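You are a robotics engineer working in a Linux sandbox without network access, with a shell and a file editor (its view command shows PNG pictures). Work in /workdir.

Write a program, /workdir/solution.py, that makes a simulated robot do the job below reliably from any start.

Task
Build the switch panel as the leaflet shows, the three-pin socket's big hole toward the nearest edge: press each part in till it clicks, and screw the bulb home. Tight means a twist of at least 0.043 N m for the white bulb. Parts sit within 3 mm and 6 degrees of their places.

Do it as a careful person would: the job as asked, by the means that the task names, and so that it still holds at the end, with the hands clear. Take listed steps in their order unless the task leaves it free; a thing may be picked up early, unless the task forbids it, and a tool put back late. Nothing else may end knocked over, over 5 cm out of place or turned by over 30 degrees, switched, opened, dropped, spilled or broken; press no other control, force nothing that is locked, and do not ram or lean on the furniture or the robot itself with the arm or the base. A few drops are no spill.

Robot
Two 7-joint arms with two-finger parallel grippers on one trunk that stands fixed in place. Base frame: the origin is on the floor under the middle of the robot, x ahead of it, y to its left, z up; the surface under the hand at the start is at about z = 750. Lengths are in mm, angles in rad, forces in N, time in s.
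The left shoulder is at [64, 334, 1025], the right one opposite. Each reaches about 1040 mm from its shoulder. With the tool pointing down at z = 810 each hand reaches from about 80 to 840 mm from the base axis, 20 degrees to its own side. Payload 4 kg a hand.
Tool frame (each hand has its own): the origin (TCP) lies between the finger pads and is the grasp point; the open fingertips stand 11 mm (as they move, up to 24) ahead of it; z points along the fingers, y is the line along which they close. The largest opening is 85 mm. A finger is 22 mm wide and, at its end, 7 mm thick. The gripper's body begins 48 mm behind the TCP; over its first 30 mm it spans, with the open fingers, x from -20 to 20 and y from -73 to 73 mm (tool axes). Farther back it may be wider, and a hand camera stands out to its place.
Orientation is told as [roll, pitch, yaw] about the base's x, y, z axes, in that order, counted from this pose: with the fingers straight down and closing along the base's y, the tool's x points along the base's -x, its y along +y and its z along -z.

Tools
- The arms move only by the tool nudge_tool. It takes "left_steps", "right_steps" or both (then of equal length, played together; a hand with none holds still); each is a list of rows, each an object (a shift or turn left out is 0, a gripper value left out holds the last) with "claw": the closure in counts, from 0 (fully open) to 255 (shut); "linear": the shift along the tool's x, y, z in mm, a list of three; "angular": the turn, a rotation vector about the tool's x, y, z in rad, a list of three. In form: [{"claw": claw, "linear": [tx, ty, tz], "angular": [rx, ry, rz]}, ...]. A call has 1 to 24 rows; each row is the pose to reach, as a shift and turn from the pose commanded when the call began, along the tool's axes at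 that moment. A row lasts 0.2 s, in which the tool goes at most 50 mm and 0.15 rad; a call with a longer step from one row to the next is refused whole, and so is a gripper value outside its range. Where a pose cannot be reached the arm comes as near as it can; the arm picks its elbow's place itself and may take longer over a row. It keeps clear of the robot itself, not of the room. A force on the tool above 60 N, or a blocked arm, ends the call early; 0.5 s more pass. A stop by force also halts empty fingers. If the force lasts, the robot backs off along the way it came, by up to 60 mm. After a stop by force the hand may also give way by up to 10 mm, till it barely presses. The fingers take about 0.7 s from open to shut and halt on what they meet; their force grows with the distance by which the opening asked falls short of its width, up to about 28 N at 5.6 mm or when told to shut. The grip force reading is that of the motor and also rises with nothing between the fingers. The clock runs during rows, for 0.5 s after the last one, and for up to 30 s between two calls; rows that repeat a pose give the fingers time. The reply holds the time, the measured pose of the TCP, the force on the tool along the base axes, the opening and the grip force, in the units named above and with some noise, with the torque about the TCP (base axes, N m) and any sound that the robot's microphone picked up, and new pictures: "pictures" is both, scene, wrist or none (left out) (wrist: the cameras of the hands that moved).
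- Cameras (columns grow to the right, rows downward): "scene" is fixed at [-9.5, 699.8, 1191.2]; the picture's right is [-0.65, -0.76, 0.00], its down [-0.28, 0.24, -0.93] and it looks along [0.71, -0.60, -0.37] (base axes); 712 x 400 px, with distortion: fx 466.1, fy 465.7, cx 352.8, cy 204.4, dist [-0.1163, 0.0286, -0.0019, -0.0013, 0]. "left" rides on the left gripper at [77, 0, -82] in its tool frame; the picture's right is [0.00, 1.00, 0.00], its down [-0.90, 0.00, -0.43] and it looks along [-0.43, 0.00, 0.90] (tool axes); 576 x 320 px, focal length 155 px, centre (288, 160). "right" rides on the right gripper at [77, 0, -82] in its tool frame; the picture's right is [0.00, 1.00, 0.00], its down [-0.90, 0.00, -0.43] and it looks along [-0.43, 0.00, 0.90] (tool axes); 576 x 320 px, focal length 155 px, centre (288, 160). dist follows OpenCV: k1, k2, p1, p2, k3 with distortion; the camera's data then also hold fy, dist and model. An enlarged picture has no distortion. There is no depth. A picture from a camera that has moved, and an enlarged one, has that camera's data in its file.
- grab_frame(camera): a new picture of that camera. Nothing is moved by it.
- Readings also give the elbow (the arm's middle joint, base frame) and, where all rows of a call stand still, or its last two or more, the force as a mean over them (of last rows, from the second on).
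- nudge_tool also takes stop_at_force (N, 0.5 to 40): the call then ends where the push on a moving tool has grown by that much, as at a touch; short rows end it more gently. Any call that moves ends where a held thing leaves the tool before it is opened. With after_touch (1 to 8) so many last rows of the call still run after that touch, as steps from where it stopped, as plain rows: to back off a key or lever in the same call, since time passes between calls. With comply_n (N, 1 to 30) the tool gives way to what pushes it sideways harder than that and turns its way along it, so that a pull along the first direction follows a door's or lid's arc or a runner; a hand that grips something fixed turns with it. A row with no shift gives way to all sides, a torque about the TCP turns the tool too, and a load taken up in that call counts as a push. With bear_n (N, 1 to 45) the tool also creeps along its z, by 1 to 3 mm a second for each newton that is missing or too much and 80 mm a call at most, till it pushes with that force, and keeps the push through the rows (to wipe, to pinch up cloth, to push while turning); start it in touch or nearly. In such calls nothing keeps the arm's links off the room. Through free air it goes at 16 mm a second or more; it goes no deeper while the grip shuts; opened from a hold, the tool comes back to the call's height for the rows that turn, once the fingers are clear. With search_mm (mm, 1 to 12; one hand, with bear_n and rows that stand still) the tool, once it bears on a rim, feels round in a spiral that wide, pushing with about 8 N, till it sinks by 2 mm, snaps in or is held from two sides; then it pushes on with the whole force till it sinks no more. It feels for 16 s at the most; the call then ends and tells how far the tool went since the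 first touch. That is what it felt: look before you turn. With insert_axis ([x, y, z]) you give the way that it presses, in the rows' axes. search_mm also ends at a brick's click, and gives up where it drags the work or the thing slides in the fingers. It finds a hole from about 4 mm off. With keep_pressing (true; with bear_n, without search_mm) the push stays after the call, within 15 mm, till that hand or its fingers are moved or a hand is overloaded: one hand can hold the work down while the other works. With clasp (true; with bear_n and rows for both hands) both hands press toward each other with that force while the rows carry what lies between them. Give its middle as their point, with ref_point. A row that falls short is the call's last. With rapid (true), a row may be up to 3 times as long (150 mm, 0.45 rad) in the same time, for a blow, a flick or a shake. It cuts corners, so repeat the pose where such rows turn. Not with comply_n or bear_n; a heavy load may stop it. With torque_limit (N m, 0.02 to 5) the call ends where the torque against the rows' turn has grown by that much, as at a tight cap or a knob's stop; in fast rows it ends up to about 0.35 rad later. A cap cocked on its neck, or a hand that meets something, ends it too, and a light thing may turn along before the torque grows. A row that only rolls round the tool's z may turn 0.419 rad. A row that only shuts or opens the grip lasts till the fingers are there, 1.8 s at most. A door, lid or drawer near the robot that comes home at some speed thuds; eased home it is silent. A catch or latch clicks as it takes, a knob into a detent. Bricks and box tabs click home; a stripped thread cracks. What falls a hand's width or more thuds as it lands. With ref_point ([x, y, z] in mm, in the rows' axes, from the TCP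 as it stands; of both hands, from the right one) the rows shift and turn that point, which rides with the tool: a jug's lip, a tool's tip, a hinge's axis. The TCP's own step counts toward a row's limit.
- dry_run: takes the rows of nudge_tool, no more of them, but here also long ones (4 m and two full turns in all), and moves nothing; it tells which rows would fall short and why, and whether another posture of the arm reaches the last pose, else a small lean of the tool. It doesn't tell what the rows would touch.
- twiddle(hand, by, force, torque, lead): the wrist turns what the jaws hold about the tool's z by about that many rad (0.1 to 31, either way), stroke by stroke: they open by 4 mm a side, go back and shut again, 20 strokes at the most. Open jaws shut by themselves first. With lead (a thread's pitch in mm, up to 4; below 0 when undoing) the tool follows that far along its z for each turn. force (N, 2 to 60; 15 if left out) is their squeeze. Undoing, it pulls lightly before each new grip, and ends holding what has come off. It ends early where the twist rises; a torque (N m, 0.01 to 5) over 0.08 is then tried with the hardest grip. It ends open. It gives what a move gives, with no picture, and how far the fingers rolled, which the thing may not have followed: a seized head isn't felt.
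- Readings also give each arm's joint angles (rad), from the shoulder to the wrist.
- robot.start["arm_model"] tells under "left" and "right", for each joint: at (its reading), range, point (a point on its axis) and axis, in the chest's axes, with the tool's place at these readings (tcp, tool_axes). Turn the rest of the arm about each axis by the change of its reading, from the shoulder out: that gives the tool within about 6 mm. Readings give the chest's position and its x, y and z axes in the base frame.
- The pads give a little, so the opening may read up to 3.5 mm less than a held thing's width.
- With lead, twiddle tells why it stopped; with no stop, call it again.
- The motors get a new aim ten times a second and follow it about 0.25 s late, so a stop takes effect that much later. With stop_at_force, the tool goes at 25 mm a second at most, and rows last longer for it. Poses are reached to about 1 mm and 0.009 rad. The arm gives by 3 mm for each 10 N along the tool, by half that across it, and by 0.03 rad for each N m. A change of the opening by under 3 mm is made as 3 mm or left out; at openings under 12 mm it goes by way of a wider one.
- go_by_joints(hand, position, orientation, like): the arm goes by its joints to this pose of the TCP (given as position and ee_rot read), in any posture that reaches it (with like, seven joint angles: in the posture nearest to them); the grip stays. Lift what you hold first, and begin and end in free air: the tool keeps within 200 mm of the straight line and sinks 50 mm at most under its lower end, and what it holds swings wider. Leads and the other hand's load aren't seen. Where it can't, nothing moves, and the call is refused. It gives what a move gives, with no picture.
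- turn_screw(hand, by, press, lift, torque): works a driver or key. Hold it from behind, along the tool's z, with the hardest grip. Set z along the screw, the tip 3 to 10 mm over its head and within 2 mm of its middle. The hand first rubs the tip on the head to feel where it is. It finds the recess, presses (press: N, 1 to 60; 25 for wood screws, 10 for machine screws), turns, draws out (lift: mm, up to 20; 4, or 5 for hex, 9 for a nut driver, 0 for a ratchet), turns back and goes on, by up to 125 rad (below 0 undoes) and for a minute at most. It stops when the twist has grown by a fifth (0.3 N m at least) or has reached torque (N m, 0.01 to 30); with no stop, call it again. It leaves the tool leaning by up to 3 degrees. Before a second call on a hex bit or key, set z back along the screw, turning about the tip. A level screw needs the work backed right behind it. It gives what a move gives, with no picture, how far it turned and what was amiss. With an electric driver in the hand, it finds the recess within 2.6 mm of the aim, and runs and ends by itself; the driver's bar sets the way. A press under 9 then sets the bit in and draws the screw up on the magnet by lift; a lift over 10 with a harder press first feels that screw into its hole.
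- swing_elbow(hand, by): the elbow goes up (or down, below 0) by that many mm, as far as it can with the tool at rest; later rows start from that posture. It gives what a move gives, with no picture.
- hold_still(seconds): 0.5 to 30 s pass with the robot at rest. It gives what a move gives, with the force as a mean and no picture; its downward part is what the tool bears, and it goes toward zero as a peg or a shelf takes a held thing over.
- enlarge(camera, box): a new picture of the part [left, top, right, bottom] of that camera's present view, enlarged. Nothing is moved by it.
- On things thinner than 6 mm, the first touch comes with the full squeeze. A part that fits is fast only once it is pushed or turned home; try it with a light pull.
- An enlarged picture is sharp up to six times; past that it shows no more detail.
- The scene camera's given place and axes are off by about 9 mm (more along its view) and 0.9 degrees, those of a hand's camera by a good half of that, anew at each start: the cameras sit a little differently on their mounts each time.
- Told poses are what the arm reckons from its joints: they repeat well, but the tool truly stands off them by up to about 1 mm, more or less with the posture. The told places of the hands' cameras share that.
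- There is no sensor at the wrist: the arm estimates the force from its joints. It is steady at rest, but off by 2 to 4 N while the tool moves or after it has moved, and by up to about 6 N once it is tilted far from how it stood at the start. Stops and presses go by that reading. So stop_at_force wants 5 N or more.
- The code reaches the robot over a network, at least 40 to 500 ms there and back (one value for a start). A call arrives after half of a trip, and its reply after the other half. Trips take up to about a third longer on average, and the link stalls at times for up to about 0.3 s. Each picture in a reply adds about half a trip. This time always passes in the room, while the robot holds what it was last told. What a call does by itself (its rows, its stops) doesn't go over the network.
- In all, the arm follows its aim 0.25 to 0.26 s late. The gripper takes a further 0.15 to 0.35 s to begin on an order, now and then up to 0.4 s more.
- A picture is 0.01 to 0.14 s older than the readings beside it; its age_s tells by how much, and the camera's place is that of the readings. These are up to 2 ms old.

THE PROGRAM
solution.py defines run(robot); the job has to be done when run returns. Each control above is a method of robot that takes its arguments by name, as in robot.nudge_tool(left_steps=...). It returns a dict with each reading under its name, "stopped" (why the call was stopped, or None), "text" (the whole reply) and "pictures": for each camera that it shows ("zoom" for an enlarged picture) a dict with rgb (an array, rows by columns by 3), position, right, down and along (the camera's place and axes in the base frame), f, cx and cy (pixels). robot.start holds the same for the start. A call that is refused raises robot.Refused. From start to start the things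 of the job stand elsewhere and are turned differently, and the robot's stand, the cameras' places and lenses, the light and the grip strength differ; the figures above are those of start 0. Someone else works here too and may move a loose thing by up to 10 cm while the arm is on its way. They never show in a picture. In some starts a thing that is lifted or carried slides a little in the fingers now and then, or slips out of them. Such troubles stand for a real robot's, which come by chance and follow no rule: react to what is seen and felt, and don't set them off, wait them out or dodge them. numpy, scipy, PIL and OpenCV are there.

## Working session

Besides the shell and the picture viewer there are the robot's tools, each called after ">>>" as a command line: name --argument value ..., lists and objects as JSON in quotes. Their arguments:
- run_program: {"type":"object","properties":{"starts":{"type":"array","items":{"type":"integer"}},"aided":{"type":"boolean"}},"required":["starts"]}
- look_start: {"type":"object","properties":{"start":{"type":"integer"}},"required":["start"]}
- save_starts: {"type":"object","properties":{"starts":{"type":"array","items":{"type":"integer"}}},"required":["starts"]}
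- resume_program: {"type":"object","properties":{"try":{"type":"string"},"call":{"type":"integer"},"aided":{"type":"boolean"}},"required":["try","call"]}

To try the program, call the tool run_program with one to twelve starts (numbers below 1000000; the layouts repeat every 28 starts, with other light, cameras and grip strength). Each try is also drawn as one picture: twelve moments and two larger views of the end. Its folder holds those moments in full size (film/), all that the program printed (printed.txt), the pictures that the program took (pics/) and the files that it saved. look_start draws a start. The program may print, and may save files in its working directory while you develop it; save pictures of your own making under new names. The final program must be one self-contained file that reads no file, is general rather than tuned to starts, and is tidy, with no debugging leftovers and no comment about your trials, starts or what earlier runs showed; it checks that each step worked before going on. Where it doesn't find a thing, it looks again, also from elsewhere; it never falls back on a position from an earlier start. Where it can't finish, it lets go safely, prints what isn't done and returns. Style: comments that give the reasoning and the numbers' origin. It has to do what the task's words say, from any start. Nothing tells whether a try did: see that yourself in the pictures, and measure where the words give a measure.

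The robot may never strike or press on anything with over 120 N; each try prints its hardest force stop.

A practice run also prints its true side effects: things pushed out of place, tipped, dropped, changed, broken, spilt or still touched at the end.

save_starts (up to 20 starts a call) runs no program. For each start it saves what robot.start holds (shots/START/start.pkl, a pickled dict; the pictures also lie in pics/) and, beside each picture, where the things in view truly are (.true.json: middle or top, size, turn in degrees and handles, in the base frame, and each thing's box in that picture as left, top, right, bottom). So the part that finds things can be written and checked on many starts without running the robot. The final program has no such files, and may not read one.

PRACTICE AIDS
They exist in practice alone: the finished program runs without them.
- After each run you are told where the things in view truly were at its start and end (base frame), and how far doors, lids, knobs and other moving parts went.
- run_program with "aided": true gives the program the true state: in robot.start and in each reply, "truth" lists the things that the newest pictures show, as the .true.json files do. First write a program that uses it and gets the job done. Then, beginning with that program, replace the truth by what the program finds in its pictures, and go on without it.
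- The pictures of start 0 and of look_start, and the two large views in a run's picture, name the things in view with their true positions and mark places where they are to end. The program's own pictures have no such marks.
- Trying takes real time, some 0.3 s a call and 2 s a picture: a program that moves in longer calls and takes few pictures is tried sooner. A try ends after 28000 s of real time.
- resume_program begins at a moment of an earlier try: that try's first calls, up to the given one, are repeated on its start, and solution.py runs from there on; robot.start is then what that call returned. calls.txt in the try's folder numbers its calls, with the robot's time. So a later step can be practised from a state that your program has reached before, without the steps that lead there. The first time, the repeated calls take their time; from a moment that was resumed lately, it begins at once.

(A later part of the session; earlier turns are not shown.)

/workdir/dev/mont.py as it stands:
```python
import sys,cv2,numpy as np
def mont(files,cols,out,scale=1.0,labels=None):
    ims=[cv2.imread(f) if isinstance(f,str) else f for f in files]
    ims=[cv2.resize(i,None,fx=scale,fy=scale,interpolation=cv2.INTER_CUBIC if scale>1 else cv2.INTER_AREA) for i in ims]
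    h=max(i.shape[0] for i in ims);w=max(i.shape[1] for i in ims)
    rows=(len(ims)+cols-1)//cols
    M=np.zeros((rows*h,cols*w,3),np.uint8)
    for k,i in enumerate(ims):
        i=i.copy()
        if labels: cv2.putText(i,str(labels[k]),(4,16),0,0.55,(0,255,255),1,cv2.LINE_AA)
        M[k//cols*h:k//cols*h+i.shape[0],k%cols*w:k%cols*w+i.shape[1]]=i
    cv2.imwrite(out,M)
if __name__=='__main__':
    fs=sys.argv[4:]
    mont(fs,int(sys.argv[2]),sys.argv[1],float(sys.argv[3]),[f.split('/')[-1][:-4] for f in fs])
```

```bash
cd /workdir; grep -v "joints allow" runs/014_start13/printed.txt | cut -c1-200 | head -150
```

```text
mounts [array([ 4.3, -4.1, -1.9,  0.2,  0.2, -0.2]), array([-4.5, -0.2, -2.6, -0.1, -0.1, -0.3])] 18
  t=70 #47 fuse left [794.6 423.4 762. ] 50v > 39 (-62, 42, 13) w 60 short 5.8 cost 2.7  slack 16
    fit1 see_part q 0.86 [794.6 424.2 761.3] [ 0.   0.8 -0.6 -0.1 -0.  -0.1]
    line #52 {'stop_at_force': 9} z 771.1 err [-0.1  0.2 -0.3] 0.3 deg F [-0.5  0.5  1.4] w 76.5
    fit2 see_held q 0.98 [650.9  36.1 850.1] [ 0.1  1.  -0.2 -0.8  0.  -0. ]
    fit3 see_panel q 0.89 [605.9 -23.8 791.6] [ 0.7  0.5 -0.4  0.  -0.1  0.1]
    line #59  z 836.0 err [0.5 1.  0.7] 0.2 deg F [-1.  -1.5 -1.5] w 60.0
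    line #60  z 835.1 err [-0.1 -0.5 -0.2] 0.2 deg F [ 0.4 -1.1 -1.5] w 60.0
    line #61 {'stop_at_force': 14} z 828.9 err [-0.5 -0.1  2.8] 0.6 deg F [-2.1 -0.3  3.4] w 60.0
    line #62 {'stop_at_force': 7} z 827.3 err [-0.2 -0.3  2.2] 0.4 deg F [-3.4  0.   7.1] w 60.0
    fit4 see_panel q 0.87 [605.9 -23.5 791.5] [ 0.7  0.8 -0.5 -0.  -0.1 -0. ]
    line #68 {'stop_at_force': 30} z 857.9 err [ 0.4 -3.  26.7] 0.6 deg F [-1.6  0.5  1.6] w 9.2
    fit5 see_panel q 0.88 [606.2 -23.6 791.4] [ 0.9  0.8 -0.6 -0.1 -0.1 -0. ]
    fit6 is_home q 0.50 [650.7  36.6 804.6] [-0.  -0.   0.2  0.   0.  -0. ]
  t=129 #71 fuse left [600.9 235.4 761.3] 40 > 50v [736. 252. 761.] w 60 short 0.0 cost 3.8  slack 16
    fit7 see_part q 0.93 [601.3 236.1 761.2] [ 0.4  0.7 -0.1  0.1 -0.  -0.2]
    line #76 {'stop_at_force': 9} z 772.7 err [ 0.5 -0.2 -0.4] 0.4 deg F [-0.2  1.  -0.2] w 76.5
    fit8 see_held q 0.35 [736.9 252.7 794.8] [ 0.4  0.8 -0.4  2.7 -0.1 -0.1]
    line #82 {'stop_at_force': 6} z 776.0 err [0.8 0.1 2.5] 0.4 deg F [ 0.  -1.3  0.2] w 60.0
  t=155 #84 fuse left [736.8 252.1 761. ] 9 > 10 (-146, 42, 13) w 16.5 short 0.0 cost 0.2  slack 16
    fit9 see_part q 1.00 [737.  251.6 760.8] [ 0.2 -0.5 -0.2 -0.  -0.3  0.4]
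    line #88 {'stop_at_force': 9} z 797.2 err [-0.3  0.1  0.3] 0.3 deg F [ 0.   0.  -0.2] w 32.8
    fit10 see_held q 0.96 [653.3 120.1 850.9] [ 0.  -0.  -0.4 -0.1 -0.1 -0.1]
    fit11 see_panel q 0.86 [605.  -23.8 791.7] [-0.3  0.5 -0.3 -0.   0.  -0.1]
    line #95  z 855.5 err [ 0.2  0.5 -0.1] 0.4 deg F [ 0.   0.2 -0.4] w 16.0
    line #96  z 855.8 err [-0.3  0.2  0.2] 0.4 deg F [-0.5  0.9 -0.9] w 16.0
    line #97 {'stop_at_force': 14} z 848.8 err [ 0.5 -0.5  4.2] 0.1 deg F [-1.7  1.4  5.4] w 16.0
    line #98 {'stop_at_force': 24} z 841.3 err [-0.2  0.2 15.5] 0.5 deg F [0.2 0.7 0.6] w 16.0
    fit12 see_panel q 0.85 [605.  -24.  791.7] [-0.3  0.4 -0.3 -0.  -0.  -0. ]
    fit13 is_home q 1.00 [653.1 120.2 803.6] [ 0. -0. -1. -0. -0.  0.]
  t=179 #102 fuse right [439.2 326.8 761.3] 50v > 40 (-104, 42, 13) w 60 short 5.8 cost 4.1  slack 16
    fit14 see_part q 0.00 [439.2 326.8 761.3] [ 0.  0.  0. -0. -0.  0.]
TROUBLE #106 the fuse isn't where it was seen
  t=195 #108 three-pin socket right [ 549.7 -390.9  765.9] 0 > 0 (-10, 42, 0) w 57 short 0.0 cost 0.3  slack 16
    fit15 see_part q 0.86 [ 549.4 -391.3  765.5] [-0.3 -0.3 -0.5 -0.4 -0.   0.3]
    line #114 {'stop_at_force': 9} z 786.1 err [-0.3  0.   0.1] 0.3 deg F [ 1.2 -0.4  1.3] w 73.2
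    fit16 see_held q 0.82 [647.  -16.9 843.4] [-0.9 -0.1 -0.5 -0.6 -0.2  0.2]
    fit17 see_panel q 0.96 [604.3 -24.2 790.3] [-0.9  0.2 -1.7 -0.1 -0.1 -0.1]
    line #121  z 831.0 err [ 0.4 -0.1  0. ] 0.2 deg F [-0.1  0.7  1.6] w 57.2
    line #122 {'stop_at_force': 14} z 819.9 err [-0.8  0.  -0.1] 0.2 deg F [-0.3 -2.1  1.9] w 57.2
    line #123 {'stop_at_force': 24} z 811.6 err [ 0.3  0.  19.7] 0.4 deg F [-1.4 -1.8  1.2] w 57.2
    fit18 see_panel q 0.95 [604.3 -24.1 790.2] [-1.   0.2 -1.8 -0.1 -0.1 -0.1]
    fit19 is_home q 0.99 [646.5 -16.  790.3] [-0.1 -0.1  0.  -0.1 -0.1  0. ]
TROUBLE #130 the right arm fell short of a pose
  t=238 #132 fan regulator right [ 799.2 -354.9  765.9] 9 > 10 (52, 42, 0) w 48 short 0.0 cost 0.9  slack 16
    fit20 see_part q 0.84 [ 799.7 -354.9  765.5] [ 0.6  0.  -0.4  0.1 -0.3 -0.2]
    line #136 {'stop_at_force': 9} z 789.3 err [ 0.3 -0.  -0.4] 0.2 deg F [-0.1  0.5  1.1] w 64.8
    fit21 see_held q 0.78 [644.7 -77.9 843.4] [-0.4 -0.4 -0.6 -0.1 -0.7 -0.2]
    fit22 see_panel q 0.81 [604.5 -24.3 790.8] [-0.8  0.1 -1.2 -0.   0.  -0.1]
    line #143  z 835.0 err [ 0.8 -0.1  0.3] 0.3 deg F [0.5 0.5 0.8] w 48.0
    line #144  z 834.8 err [ 0.  -0.5  0.1] 0.3 deg F [0.5 0.3 0.9] w 48.0
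    line #145 {'stop_at_force': 14} z 823.3 err [ 0.3  0.1 -0.4] 0.3 deg F [0.9 0.7 1. ] w 48.0
    line #146 {'stop_at_force': 24} z 816.0 err [ 0.  -0.3 20.7] 0.3 deg F [-0.4  1.   3.1] w 48.0
    fit23 see_panel q 0.84 [604.4 -24.4 790.6] [-0.9 -0.1 -1.4  0.  -0.  -0.1]
    fit24 is_home q 0.57 [644.2 -78.3 789.5] [ 0.  -0.1 -1.1  0.1 -0.1 -0.1]
  t=264 #150 white switch right [428.5  -3.2 761.7] 29v > 50 (-145, -46, 0) w 57 short 8.8 cost 1.8  slack 16
    fit25 see_part q 0.88 [428.7  -3.1 761.3] [ 0.2  0.1 -0.4 -0.1  0.2 -0.4]
    line #154 {'stop_at_force': 9} z 773.8 err [-0.1  0.1 -0.3] 0.1 deg F [-0.5 -1.6  1. ] w 73.2
    fit26 see_held q 0.86 [565.6 123.  842.7] [ 0.1  0.3 -0.1 -0.5 -0.   0.2]
    fit27 see_panel q 0.95 [605.1 -23.8 791.7] [-0.2  0.5 -0.3 -0.   0.   0. ]
    line #161  z 823.5 err [ 0.2  0.4 -0.1] 0.2 deg F [-0.1  0.6  0.9] w 57.2
    line #162 {'stop_at_force': 14} z 814.7 err [-0.1 -0.1  2.1] 0.2 deg F [-1.4 -1.5  5.7] w 57.2
    line #163 {'stop_at_force': 7} z 812.0 err [0.1 0.3 0.6] 0.1 deg F [-1.1 -0.8  6.9] w 57.2
    fit28 see_panel q 0.87 [604.9 -24.8 790.9] [-0.3 -0.5 -1.1 -0.1  0.   0.1]
    line #169 {'stop_at_force': 30} z 823.9 err [ 1.4  0.6 22.6] 0.1 deg F [-1.6 -0.6  2. ] w 32.8
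    fit29 see_panel q 0.86 [604.9 -24.7 790.8] [-0.3 -0.4 -1.2 -0.1  0.   0.1]
    fit30 is_home q 0.89 [565.  122.1 789.4] [ 0.3  0.1 -1.1 -0.1 -0.5 -0.2]
  t=297 #172 white switch left [683.  378.  761.8] 39v > 39 (-65, -46, 0) w 57 short 6.0 cost 1.9  slack 16
    fit31 see_part q 0.94 [683.4 378.1 761.5] [ 0.4  0.1 -0.3  0.2 -0.2  0.4]
    line #177 {'stop_at_force': 9} z 775.2 err [-0.2 -0.   0.1] 0.3 deg F [0.3 2.  0.3] w 73.2
    fit32 see_held q 1.00 [562.7  42.6 844.8] [ 0.3  0.4  0.3 -0.1 -0.  -0. ]
    fit33 see_panel q 0.93 [605.8 -23.9 791.6] [ 0.5  0.4 -0.4  0.  -0.  -0. ]
    line #184  z 827.5 err [-0.8  0.4  0.4] 0.2 deg F [-0.2  0.5 -0.7] w 56.8
    line #185  z 826.5 err [ 0.9  0.2 -0.6] 0.6 deg F [ 0.5 -0.5 -1. ] w 56.8
    line #186 {'stop_at_force': 14} z 818.8 err [-0.1 -0.2  2.7] 0.3 deg F [-0.5 -0.3  2.9] w 56.8
    line #187 {'stop_at_force': 7} z 814.3 err [0.1 0.2 2.2] 0.0 deg F [-2.   0.7  7.1] w 56.8
    fit34 see_panel q 0.95 [605.3 -24.4 791.8] [ 0.  -0.1 -0.2 -0.1  0.  -0.1]
    line #194 {'stop_at_force': 30} z 823.3 err [ 0.6 -0.1 22.4] 0.2 deg F [-1.5  0.8  2. ] w 36.0
    fit35 see_panel q 0.95 [605.6 -24.3 791.9] [ 0.3  0.  -0.1 -0.1  0.  -0. ]
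    fit36 is_home q 0.98 [562.7  42.6 791.4] [ 0.3  0.1 -0.3 -0.2  0.  -0. ]
  t=342 #197 white switch left [377.7 110.9 761.7] 38v > 39 (15, -46, 0) w 57 short 6.0 cost 1.7  slack 16
    fit37 see_part q 0.94 [377.7 111.8 761.3] [ 0.   0.9 -0.4  0.3 -0.1  0.2]
    line #202 {'stop_at_force': 9} z 774.9 err [ 0.4 -0.  -0. ] 0.4 deg F [-0.3  1.3  0.5] w 73.5
    fit38 see_held q 1.00 [558.7 -37.5 842.5] [ 0.3  0.4 -0.1 -0.1  0.  -0. ]
    fit39 see_panel q 0.98 [605.8 -24.  791.6] [ 0.5  0.4 -0.4  0.  -0.  -0. ]
    line #209  z 828.3 err [0.3 0.2 0.8] 0.4 deg F [ 0.1 -0.8  0. ] w 57.2
    line #210 {'stop_at_force': 14} z 819.1 err [-0.1  0.2  2.6] 0.3 deg F [-1.   0.4  5.3] w 57.2
    line #211 {'stop_at_force': 7} z 814.4 err [-0.1 -0.2  1.9] 0.2 deg F [-2.7  1.   8.3] w 57.2
    fit40 see_panel q 0.95 [605.7 -24.8 791.8] [ 0.5 -0.5 -0.2 -0.1 -0.  -0.2]
    line #218 {'stop_at_force': 30} z 823.9 err [ 2.3  0.6 22.9] 0.1 deg F [-2.5  3.1  4.5] w 32.8
    fit41 see_panel q 0.95 [605.4 -24.7 791.7] [ 0.1 -0.3 -0.3 -0.1 -0.  -0.1]
    fit42 is_home q 0.99 [559.  -37.5 791.2] [ 0.2  0.1 -0.5  0.   0.1 -0. ]
  t=385 #221 white switch left [416.2 191.9 761.5] 38v > 39 (55, -46, 0) w 57 short 6.0 cost 1.7  slack 16
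    fit43 see_part q 0.85 [416.3 192.4 761.2] [ 0.1  0.5 -0.2 -0.1  0.2 -0. ]
    line #225 {'stop_at_force': 9} z 774.7 err [ 0.3  0.4 -0.1] 0.2 deg F [-1.5  0.1  0.2] w 72.8
    fit44 see_held q 0.95 [557.6 -77.  841.3] [ 0.4  0.9 -0.9 -0.7  0.1 -0.1]
    fit45 see_panel q 0.99 [606.  -23.7 791.8] [ 0.8  0.6 -0.2  0.  -0.  -0. ]
    line #232  z 829.0 err [ 0.7  0.5 -0. ] 0.3 deg F [-0.2 -1.  -0.5] w 56.8
    line #233  z 829.0 err [-0.4  0.3 -0. ] 0.2 deg F [-0.3 -0.7 -0.9] w 56.8
    line #234 {'stop_at_force': 14} z 821.3 err [-0.3 -0.4  3.3] 0.4 deg F [-1.4  1.4  4.8] w 56.8
    line #235 {'stop_at_force': 7} z 815.9 err [-0.  -0.   1.8] 0.3 deg F [-1.2  2.3  8. ] w 56.8
    fit46 see_panel q 0.99 [605.5 -24.5 791.4] [ 0.3 -0.2 -0.6 -0.1  0.  -0. ]
    line #242 {'stop_at_force': 30} z 823.4 err [ 0.8  0.2 22.8] 0.2 deg F [-0.8  0.9  1.6] w 36.0
    fit47 see_panel q 0.98 [605.6 -24.5 791.5] [ 0.4 -0.2 -0.5 -0.1  0.  -0. ]
    fit48 is_home q 0.98 [557.6 -77.5 791.3] [ 0.2  0.1 -0.3  0.1 -0.1 -0.1]
  t=426 #245 white switch left [576.6 337.1 761.7] 28v > 49 [678. 260. 766.] w 57 short 0.0 cost 3.0  slack 16
    fit49 see_part q 0.85 [576.9 337.3 761.4] [ 0.3  0.3 -0.3  0.   0.2  0.2]
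    line #249 {'stop_at_force': 9} z 774.5 err [-0.1 -0.2  0.3] 0.3 deg F [-1.5 -0.1  0.2] w 72.8
    fit50 see_held q 0.93 [677.9 260.1 799.6] [ 0.2  0.4 -1.7 -1.1 -0.6  0. ]
    line #255 {'stop_at_force': 6} z 780.2 err [0.1 0.5 1.5] 0.2 deg F [0.2 0.5 1.4] w 56.8
  t=449 #257 white switch left [678.1 260.5 766. ] 0 > 0 (-105, -46, 0) w 57 short 0.0 cost 0.2  slack 16
    fit51 see_part q 0.88 [678.3 260.9 765.9] [ 0.3  0.4 -0.1 -0.1 -0.1  0.1]
    line #261 {'stop_at_force': 9} z 786.7 err [-0.8 -0.5  0.3] 0.3 deg F [-0.5  1.2 -0.5] w 72.8
    fit52 see_held q 0.91 [564.6  81.9 842.5] [ 0.2 -0.4 -0.1  0.5  0.1  0.1]
    fit53 see_panel q 0.97 [605.6 -24.7 791.7] [ 0.4 -0.4 -0.3 -0.1  0.  -0. ]
    line #268  z 831.2 err [-0.5  0.  -0.3] 0.4 deg F [-0.3  0.9 -1.3] w 57.2
    line #269  z 831.5 err [0.6 0.  0. ] 0.2 deg F [-0.7  0.2 -1.6] w 57.2
    line #270 {'stop_at_force': 14} z 823.2 err [-0.   0.6  2.7] 0.3 deg F [-2.2  2.6  4.6] w 57.2
    line #271 {'stop_at_force': 24} z 812.2 err [ 0.1  0.3 17. ] 0.1 deg F [-0.5  0.8  1.6] w 57.2
    fit54 see_panel q 0.93 [605.5 -24.6 791.9] [ 0.3 -0.3 -0.1 -0.1  0.   0. ]
    fit55 is_home q 1.00 [564.2  82.3 791.2] [ 0.3  0.1 -0.6 -0.1 -0.1 -0.1]
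  t=476 #275 white switch left [865.3 290.2 761.6] 21 > 21 [401.    0.6 761.8] w 57 short 0.0 cost 4.2  slack 16
    fit56 see_part q 0.89 [865.6 291.  761.7] [0.3 0.8 0.  0.  0.5 0. ]
    line #279 {'stop_at_force': 9} z 775.0 err [-0.4 -0.1 -0.3] 0.2 deg F [ 0.8  0.4 -0.3] w 72.8
    fit57 see_held q 0.87 [401.   -0.2 797.2] [ 0.5 -0.1  1.1 -1.2  2.1  0. ]
    line #285 {'stop_at_force': 6} z 775.7 err [-0.1 -0.4  3.3] 0.5 deg F [0.2 2.  1.2] w 56.8
  t=498 #287 white switch right [400.8   0.1 761.8] 28v > 50 (-25, -46, 0) w 57 short 7.0 cost 2.0  slack 16
    fit58 see_part q 0.91 [400.5  -0.5 761.4] [-0.3 -0.7 -0.4 -0.1  0.3 -0.3]
    line #292 {'stop_at_force': 9} z 776.8 err [0.1 0.3 0.2] 0.2 deg F [-0.2 -1.5  2.3] w 73.2
    fit59 see_held q 0.99 [561.1   2.5 842.6] [-0.  -0.2 -0.8 -0.2 -0.   0.1]
    fit60 see_panel q 0.97 [604.5 -23.8 790.7] [-0.8  0.5 -1.3 -0.1  0.1  0. ]
    line #299  z 826.0 err [-0.4  0.3  0.5] 0.3 deg F [-0.6  1.2  1.3] w 57.2
    line #300  z 825.9 err [-0.1 -0.5  0.4] 0.4 deg F [-0.2  1.3  1.5] w 57.2
    line #301 {'stop_at_force': 14} z 817.4 err [ 0.5 -0.2  2.9] 0.2 deg F [-0.8 -1.5  7.2] w 57.2
    line #302 {'stop_at_force': 7} z 812.2 err [-0.1 -0.3  0.7] 0.1 deg F [-0.7 -0.2  8.6] w 57.2
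    fit61 see_panel q 0.98 [604.6 -24.5 790.6] [-0.7 -0.1 -1.4 -0.1  0.1 -0. ]
    line #308 {'stop_at_force': 30} z 822.2 err [ 0.6  0.9 22.4] 0.1 deg F [-0.6 -2.4  3.8] w 36.0
    fit62 see_panel q 0.98 [604.9 -24.5 790.5] [-0.4 -0.2 -1.5 -0.1  0.1 -0. ]
    fit63 is_home q 0.99 [560.2   2.5 790.3] [ 0.3  0.1 -0.3 -0.1  0.2  0. ]
  t=536 #311 two-pin socket right [ 433.9 -305.2  765.8] 0 > 0 (140, -46, 0) w 24 short 0.0 cost 0.4  slack 16
    fit64 see_part q 0.99 [ 433.8 -305.9  765.7] [-0.  -0.7 -0.  -0.1 -0.2 -0.3]
    line #315 {'stop_at_force': 9} z 790.4 err [ 0.6  0.3 -0.3] 0.3 deg F [-1.7 -0.5  2.4] w 40.8
    fit65 see_held q 0.87 [ 553.  -162.5  842.1] [-0.6 -0.2 -0.2  0.  -0.3 -0. ]
    fit66 see_panel q 0.98 [605.3 -24.7 791.4] [-0.  -0.4 -0.6  0.  -0.  -0.1]
    line #322  z 835.1 err [ 0.6 -0.4 -0.1] 0.2 deg F [-0.7  0.4  3. ] w 24.0
    line #323  z 834.9 err [-0.2  0.  -0.3] 0.3 deg F [0.4 0.1 1.4] w 24.0
    line #324 {'stop_at_force': 14} z 824.9 err [-0.   0.2  0.7] 0.3 deg F [-0.2  1.2  4.2] w 24.0
    line #325 {'stop_at_force': 24} z 815.6 err [ 0.1  0.3 18.7] 0.1 deg F [-0.3  0.7  0.3] w 24.0
    fit67 see_panel q 0.98 [605.  -24.4 791.7] [-0.3 -0.1 -0.3  0.  -0.  -0.1]
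    fit68 is_home q 0.95 [ 553.  -162.3  791.6] [-0.1 -0.   0.  -0.1 -0.4 -0. ]
```

```bash
cd /workdir; ls runs/014_start13/pics | head -8; ls runs/014_start13 | grep -v "^f[0-9]"; grep -c "joints allow" runs/014_start13/printed.txt; grep "joints allow" runs/014_start13/printed.txt | cut -c1-250 | grep -v "of: \[[^]]*\]$" | head -40
```

```text
000_left.json
000_left.png
000_right.json
000_right.png
000_scene.json
000_scene.png
007_zoom.json
007_zoom.png
calls.txt
film
film.png
pics
printed.txt
solution.py
state071.pkl
state084.pkl
state102.pkl
state127.pkl
state150.pkl
state172.pkl
state197.pkl
state221.pkl
state245.pkl
state257.pkl
state275.pkl
state287.pkl
state311.pkl
state329.pkl
state352.pkl
state370.pkl
state390.pkl
state407.pkl
state438.pkl
311
      #68 nudge_tool left joints allow a turn about the tool's z of: [2.269, -4.712] / stopped in row 8 (left hand): the force on the tool changed by as much as was asked; the commanded pose now lies on the row's line, as far along as the tool got
      #82 nudge_tool left joints allow a turn about the tool's z of: [4.363, -1.92] / stopped in row 5 (left hand): the force on the tool changed by as much as was asked; the commanded pose now lies on the row's line, as far along as the tool got
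      #98 nudge_tool left joints allow a turn about the tool's z of: [4.014, -3.316] / heard: snap / stopped in row 7 (left hand): the force on the tool changed by as much as was asked; the commanded pose now lies on the row's line, as far along as t
      #123 nudge_tool right joints allow a turn about the tool's z of: [1.396, -5.061] / heard: snap / stopped in row 8 (right hand): the force on the tool changed by as much as was asked; the commanded pose now lies on the row's line, as far along a
      #146 nudge_tool right joints allow a turn about the tool's z of: [3.316, -3.491] / heard: snap / stopped in row 8 (right hand): the force on the tool changed by as much as was asked; the commanded pose now lies on the row's line, as far along a
      #169 nudge_tool right joints allow a turn about the tool's z of: [4.363, -1.745] / heard: snap / stopped in row 10 (right hand): the force on the tool changed by as much as was asked; the commanded pose now lies on the row's line, as far along 
      #194 nudge_tool left joints allow a turn about the tool's z of: [5.76, -1.571] / heard: snap / stopped in row 10 (left hand): the force on the tool changed by as much as was asked; the commanded pose now lies on the row's line, as far along as 
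      #218 nudge_tool left joints allow a turn about the tool's z of: [5.76, -1.396] / heard: snap / stopped in row 10 (left hand): the force on the tool changed by as much as was asked; the commanded pose now lies on the row's line, as far along as 
      #242 nudge_tool left joints allow a turn about the tool's z of: [5.585, -1.222] / heard: snap / stopped in row 9 (left hand): the force on the tool changed by as much as was asked; the commanded pose now lies on the row's line, as far along as 
      #271 nudge_tool left joints allow a turn about the tool's z of: [5.76, -1.745] / heard: snap / stopped in row 8 (left hand): the force on the tool changed by as much as was asked; the commanded pose now lies on the row's line, as far along as t
      #285 nudge_tool left joints allow a turn about the tool's z of: [5.585, -2.094] / stopped in row 5 (left hand): the force on the tool changed by as much as was asked; the commanded pose now lies on the row's line, as far along as the tool got
      #308 nudge_tool right joints allow a turn about the tool's z of: [4.712, -1.92] / heard: snap / stopped in row 9 (right hand): the force on the tool changed by as much as was asked; the commanded pose now lies on the row's line, as far along as
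      #325 nudge_tool right joints allow a turn about the tool's z of: [3.491, -3.316] / heard: snap / stopped in row 7 (right hand): the force on the tool changed by as much as was asked; the commanded pose now lies on the row's line, as far along a
      #349 nudge_tool right joints allow a turn about the tool's z of: [5.061, -1.745] / heard: snap / stopped in row 9 (right hand): the force on the tool changed by as much as was asked; the commanded pose now lies on the row's line, as far along a
      #366 nudge_tool right joints allow a turn about the tool's z of: [5.236, -0.698] / heard: snap
      #386 nudge_tool right joints allow a turn about the tool's z of: [5.76, -0.349] / heard: snap / stopped in row 8 (right hand): the force on the tool changed by as much as was asked; the commanded pose now lies on the row's line, as far along as
      #403 nudge_tool right joints allow a turn about the tool's z of: [1.396, -4.712] / heard: snap / stopped in row 8 (right hand): the force on the tool changed by as much as was asked; the commanded pose now lies on the row's line, as far along a
```

```bash
cd /workdir; grep -v "joints allow" runs/014_start13/printed.txt | cut -c1-200 | tail -n +151; grep -n "#12[5-9]\|#130\|#43[0-9]" runs/014_start13/printed.txt | cut -c1-400
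```

```text
  t=561 #329 red indicator right [ 577.  -301.2  761.5] 29v > 50 (95, -46, 0) w 57 short 7.0 cost 2.1  slack 16
    fit69 see_part q 0.99 [ 575.7 -300.9  761. ] [-1.2  0.3 -0.5  0.1 -0.2 -0.4]
    line #333 {'stop_at_force': 9} z 775.8 err [-0.4 -0.3 -0.4] 0.2 deg F [-0.5 -0.8  1.9] w 73.2
    fit70 see_held q 0.75 [ 554.4 -117.   840.6] [-0.1  0.4 -1.3  2.2 -0.1  0. ]
    fit71 see_panel q 0.99 [604.3 -23.8 790.9] [-1.   0.5 -1.1  0.   0.1 -0.1]
    line #341  z 826.7 err [ 0.  -0.1  0.4] 0.3 deg F [-0.7 -0.4  1.8] w 56.8
    line #342 {'stop_at_force': 14} z 817.8 err [0.1 1.2 2.5] 0.5 deg F [1.3 3.3 5.2] w 56.8
    line #343 {'stop_at_force': 7} z 813.1 err [ 0.2 -0.3  0.9] 0.1 deg F [0.9 3.5 7.7] w 56.8
    fit72 see_panel q 0.99 [604.9 -24.6 790.6] [-0.4 -0.3 -1.4  0.   0.1 -0.1]
    line #349 {'stop_at_force': 30} z 822.3 err [ 2.  -0.3 22.5] 0.2 deg F [-1.1 -1.2  3.6] w 36.0
    fit73 see_panel q 0.98 [604.7 -24.6 790.5] [-0.6 -0.3 -1.5  0.   0.1 -0.1]
    fit74 is_home q 0.99 [ 555.  -117.5  790. ] [ 0.4  0.  -0.6  0.1  0.1 -0. ]
  t=602 #352 blue knob right [ 742.  -117.9  749.7] 9 > 9 (52, 42, 9) w 28 short 0.0 cost 0.1  slack 16
    fit75 see_part q 0.96 [ 741.9 -117.8  749.6] [-0.   0.1 -0.1 -0.2  0.   0.1]
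    line #356 {'stop_at_force': 9} z 777.9 err [-1.  -0.2 -0.2] 0.2 deg F [-0.2 -0.3  2.7] w 44.0
    fit76 see_held q 0.99 [644.3 -77.6 843.9] [ 0.1  0.4 -0.9 -0.8 -0.4  0. ]
    fit77 see_panel q 0.99 [604.6 -24.2 790.9] [-0.7  0.1 -1.1  0.   0.   0. ]
    line #363  z 841.2 err [ 0.2 -1.2  0. ] 0.3 deg F [ 0.9 -0.8  1.3] w 28.0
    line #364  z 840.9 err [ 0.6  0.3 -0.3] 0.3 deg F [ 0.7 -1.1  1.3] w 28.0
    line #365 {'stop_at_force': 14} z 830.3 err [0.1 0.5 0.1] 0.3 deg F [-0.1  0.5  0.3] w 28.0
    line #366 {'stop_at_force': 24} z 824.9 err [ 0.3 -0.1 15.6] 0.3 deg F [-5.3  0.  21.5] w 28.0
    fit78 see_panel q 1.00 [604.4 -24.2 791. ] [-0.9  0.2 -1.  -0.   0.   0. ]
    fit79 is_home q 0.98 [644.3 -77.7 799. ] [ 0.1  0.1 -1.  -0.3  0.1  0. ]
  t=627 #370 green plug right [ 837.8 -432.7  759. ] 40v > 50 (140, -46, 8) w 36 short 0.0 cost 3.3  slack 16
    fit80 see_part q 0.90 [ 836.2 -432.1  758.8] [-1.5  0.6 -0.2 -0.  -0.   1.3]
    line #375 {'stop_at_force': 9} z 774.8 err [-0.4  0.2 -0.2] 0.3 deg F [0.8 0.6 2.8] w 52.8
    fit81 see_held q 0.83 [ 553.3 -161.7  849.2] [-0.2  0.6  0.8  1.5 -0.1 -0.1]
    fit82 see_panel q 0.97 [604.2 -23.8 790.9] [-1.1  0.6 -1.1  0.1  0.1  0. ]
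    line #383  z 838.9 err [ 0.1  0.7 -0.3] 0.2 deg F [-0.7  0.6  1.1] w 36.0
    line #384  z 838.8 err [ 0.1 -0.7 -0.4] 0.2 deg F [-0.3  1.2  1. ] w 36.0
    line #385 {'stop_at_force': 14} z 832.1 err [ 0.3 -0.3  3.9] 0.4 deg F [-1.4  1.1  8.8] w 36.0
    line #386 {'stop_at_force': 24} z 822.7 err [ 0.4  0.2 15.6] 1.5 deg F [-0.1  1.1  2.8] w 36.0
    fit83 see_panel q 0.99 [604.2 -24.1 791. ] [-1.   0.3 -1.   0.1  0.  -0. ]
    fit84 is_home q 0.87 [ 552.8 -162.   800.7] [ 0.3  0.   1.7  0.1  1.  -0. ]
  t=667 #390 black plug right [ 575.3 -450.7  762.8] 0 > 0 (-10, 42, 8) w 38 short 0.0 cost 0.1  slack 16
    fit85 see_part q 0.94 [ 575.1 -450.8  762.5] [-0.2 -0.1 -0.2  0.1 -0.1 -0.2]
    line #394 {'stop_at_force': 9} z 791.9 err [0.8 0.1 0.4] 0.1 deg F [-0.3 -1.7  1.4] w 54.8
    fit86 see_held q 0.94 [645.1 -16.1 848.5] [-0.9 -0.6 -1.  -1.1 -0.1 -0.1]
    fit87 see_panel q 0.95 [604.5 -24.5 790.4] [-0.7 -0.2 -1.6 -0.  -0.1 -0.1]
    line #401  z 845.9 err [ 0.4 -0.1  1.1] 0.4 deg F [-0.6 -1.2  1.7] w 38.0
    line #402 {'stop_at_force': 14} z 837.9 err [-0.5  0.1  4.1] 0.1 deg F [-1.1 -1.8  7.1] w 38.0
    line #403 {'stop_at_force': 24} z 829.1 err [-0.2  0.5 16.2] 0.2 deg F [ 0.1 -1.7  3.2] w 38.0
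    fit88 see_panel q 0.97 [604.5 -24.3 790.3] [-0.8  0.  -1.7 -0.1 -0.1 -0.1]
    fit89 is_home q 0.90 [646.8 -16.  799.1] [-0.1  0.1  0.7 -0.3 -0.3  0. ]
  t=693 #407 bulb right [ 396.5 -264.8  761.7] 28v > 50 (126, 42, 18) w 45 short 0.0 cost 0.7  slack 16
    fit90 see_part q 0.95 [ 396.3 -264.8  761.7] [-0.2  0.  -0.   0.  -0.  -0. ]
    line #412 {'stop_at_force': 9} z 782.4 err [ 0.2  0.3 -1. ] 0.3 deg F [ 0.9 -1.9  2.7] w 62.0
    fit91 see_held q 0.92 [ 642.  -152.3  854.3] [ 0.1  0.1 -0.8 -0.9 -0.1 -0. ]
    fit92 see_panel q 0.68 [604.3 -23.6 791.7] [-0.9  0.7 -0.3  0.  -0.   0.1]
    line #423  z 883.3 err [0.4 0.6 0.3] 0.5 deg F [-1.4  0.6  1.1] w 44.0
    line #424  z 882.4 err [-0.5 -0.1 -0.6] 0.3 deg F [-0.2  0.   2. ] w 44.0
    line #425 {'stop_at_force': 14} z 871.6 err [-0.1  0.2 -0.4] 0.4 deg F [-1.1  0.3  2.3] w 44.0
    line #426 {'stop_at_force': 7} z 868.5 err [ 0.1 -0.2  0.5] 0.0 deg F [-0.6  0.6  1.6] w 44.0
    fit93 screw q 0.02 [ 642.  -151.9  810. ] [-0.   0.  -0.  -1.9 -1.2 -0. ]
    line #432 {'stop_at_force': 8} z 873.8 err [ 0.4  0.4 -0.1] 0.1 deg F [-0.3 -1.5  1.8] w 65.5
      #433 twiddle fingers rolled: 0.0 / strokes: 0 / stopped: the jaws are shut, and hold nothing
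      #434 twiddle fingers rolled: 0.0 / strokes: 0 / stopped: the jaws are shut, and hold nothing
      #435 twiddle fingers rolled: 0.0 / strokes: 0 / stopped: the jaws are shut, and hold nothing
      #436 twiddle fingers rolled: 0.0 / strokes: 0 / stopped: the jaws are shut, and hold nothing
left 0 real 973.2757632732391
119:      #125 nudge_tool right joints allow a turn about the tool's z of: [1.396, -5.061]
122:      #128 nudge_tool right hand out of reach, approached as far as the arm can: row 13 (row 13: joint 1, 6 at its end (1 is at the shoulder); short by 38.0 mm and 0.052 rad) / right joints allow a turn about the tool's z of: [3.142, -2.967]
123:      #129 nudge_tool right hand out of reach, approached as far as the arm can: row 1 (row 1: joint 1, 6 at its end (1 is at the shoulder); short by 38.0 mm and 0.052 rad) / right joints allow a turn about the tool's z of: [3.142, -2.967]
124:      #130 nudge_tool right hand out of reach, approached as far as the arm can: row 1 (row 1: joint 1, 6 at its end (1 is at the shoulder); short by 38.0 mm and 0.052 rad) / right joints allow a turn about the tool's z of: [3.142, -2.967]
125:TROUBLE #130 the right arm fell short of a pose
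512:      #431 nudge_tool right joints allow a turn about the tool's z of: [5.061, -1.047]
513:      #432 nudge_tool right joints allow a turn about the tool's z of: [5.061, -1.047]
514:    line #432 {'stop_at_force': 8} z 873.8 err [ 0.4  0.4 -0.1] 0.1 deg F [-0.3 -1.5  1.8] w 65.5
515:      #433 twiddle fingers rolled: 0.0 / strokes: 0 / stopped: the jaws are shut, and hold nothing
516:      #434 twiddle fingers rolled: 0.0 / strokes: 0 / stopped: the jaws are shut, and hold nothing
517:      #435 twiddle fingers rolled: 0.0 / strokes: 0 / stopped: the jaws are shut, and hold nothing
518:      #436 twiddle fingers rolled: 0.0 / strokes: 0 / stopped: the jaws are shut, and hold nothing
519:      #437 nudge_tool right joints allow a turn about the tool's z of: [5.061, -1.047]
520:      #438 nudge_tool right joints allow a turn about the tool's z of: [5.061, -1.222]
```

View /workdir/runs/014_start13/film.png

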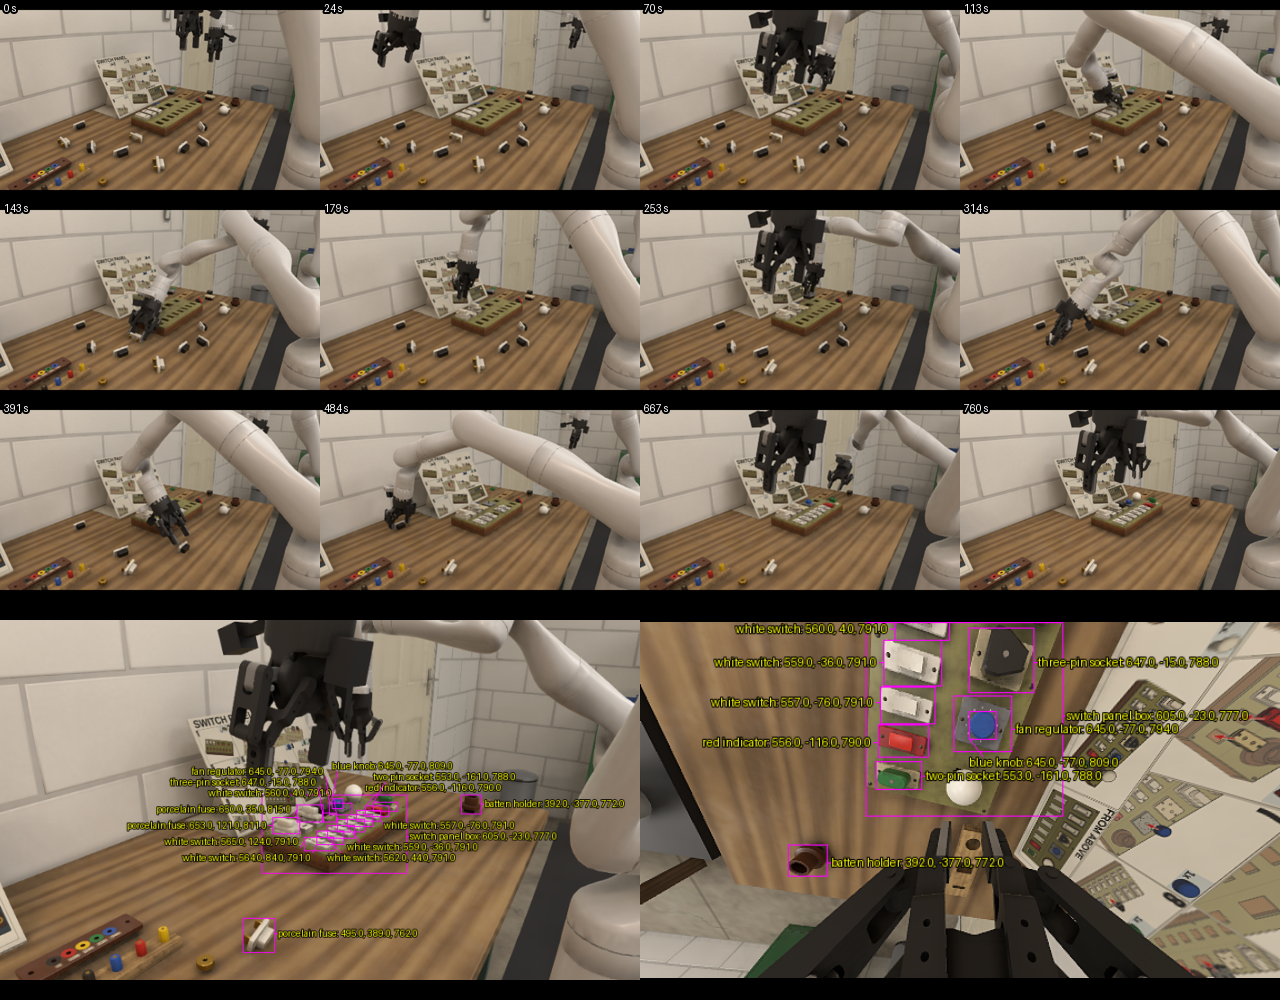

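```bash
cd /workdir; python3 dev/mont.py view/m.png 3 0.9 runs/014_start13/pics/00[78]_zoom.png runs/014_start13/f004.jpg runs/014_start13/f006.jpg runs/014_start13/f008.jpg runs/014_start13/f014.jpg; ls runs/014_start13/pics | sed -n 7,14p
```

```text
007_zoom.json
007_zoom.png
008_zoom.json
008_zoom.png
010_zoom.json
010_zoom.png
011_zoom.json
011_zoom.png
```

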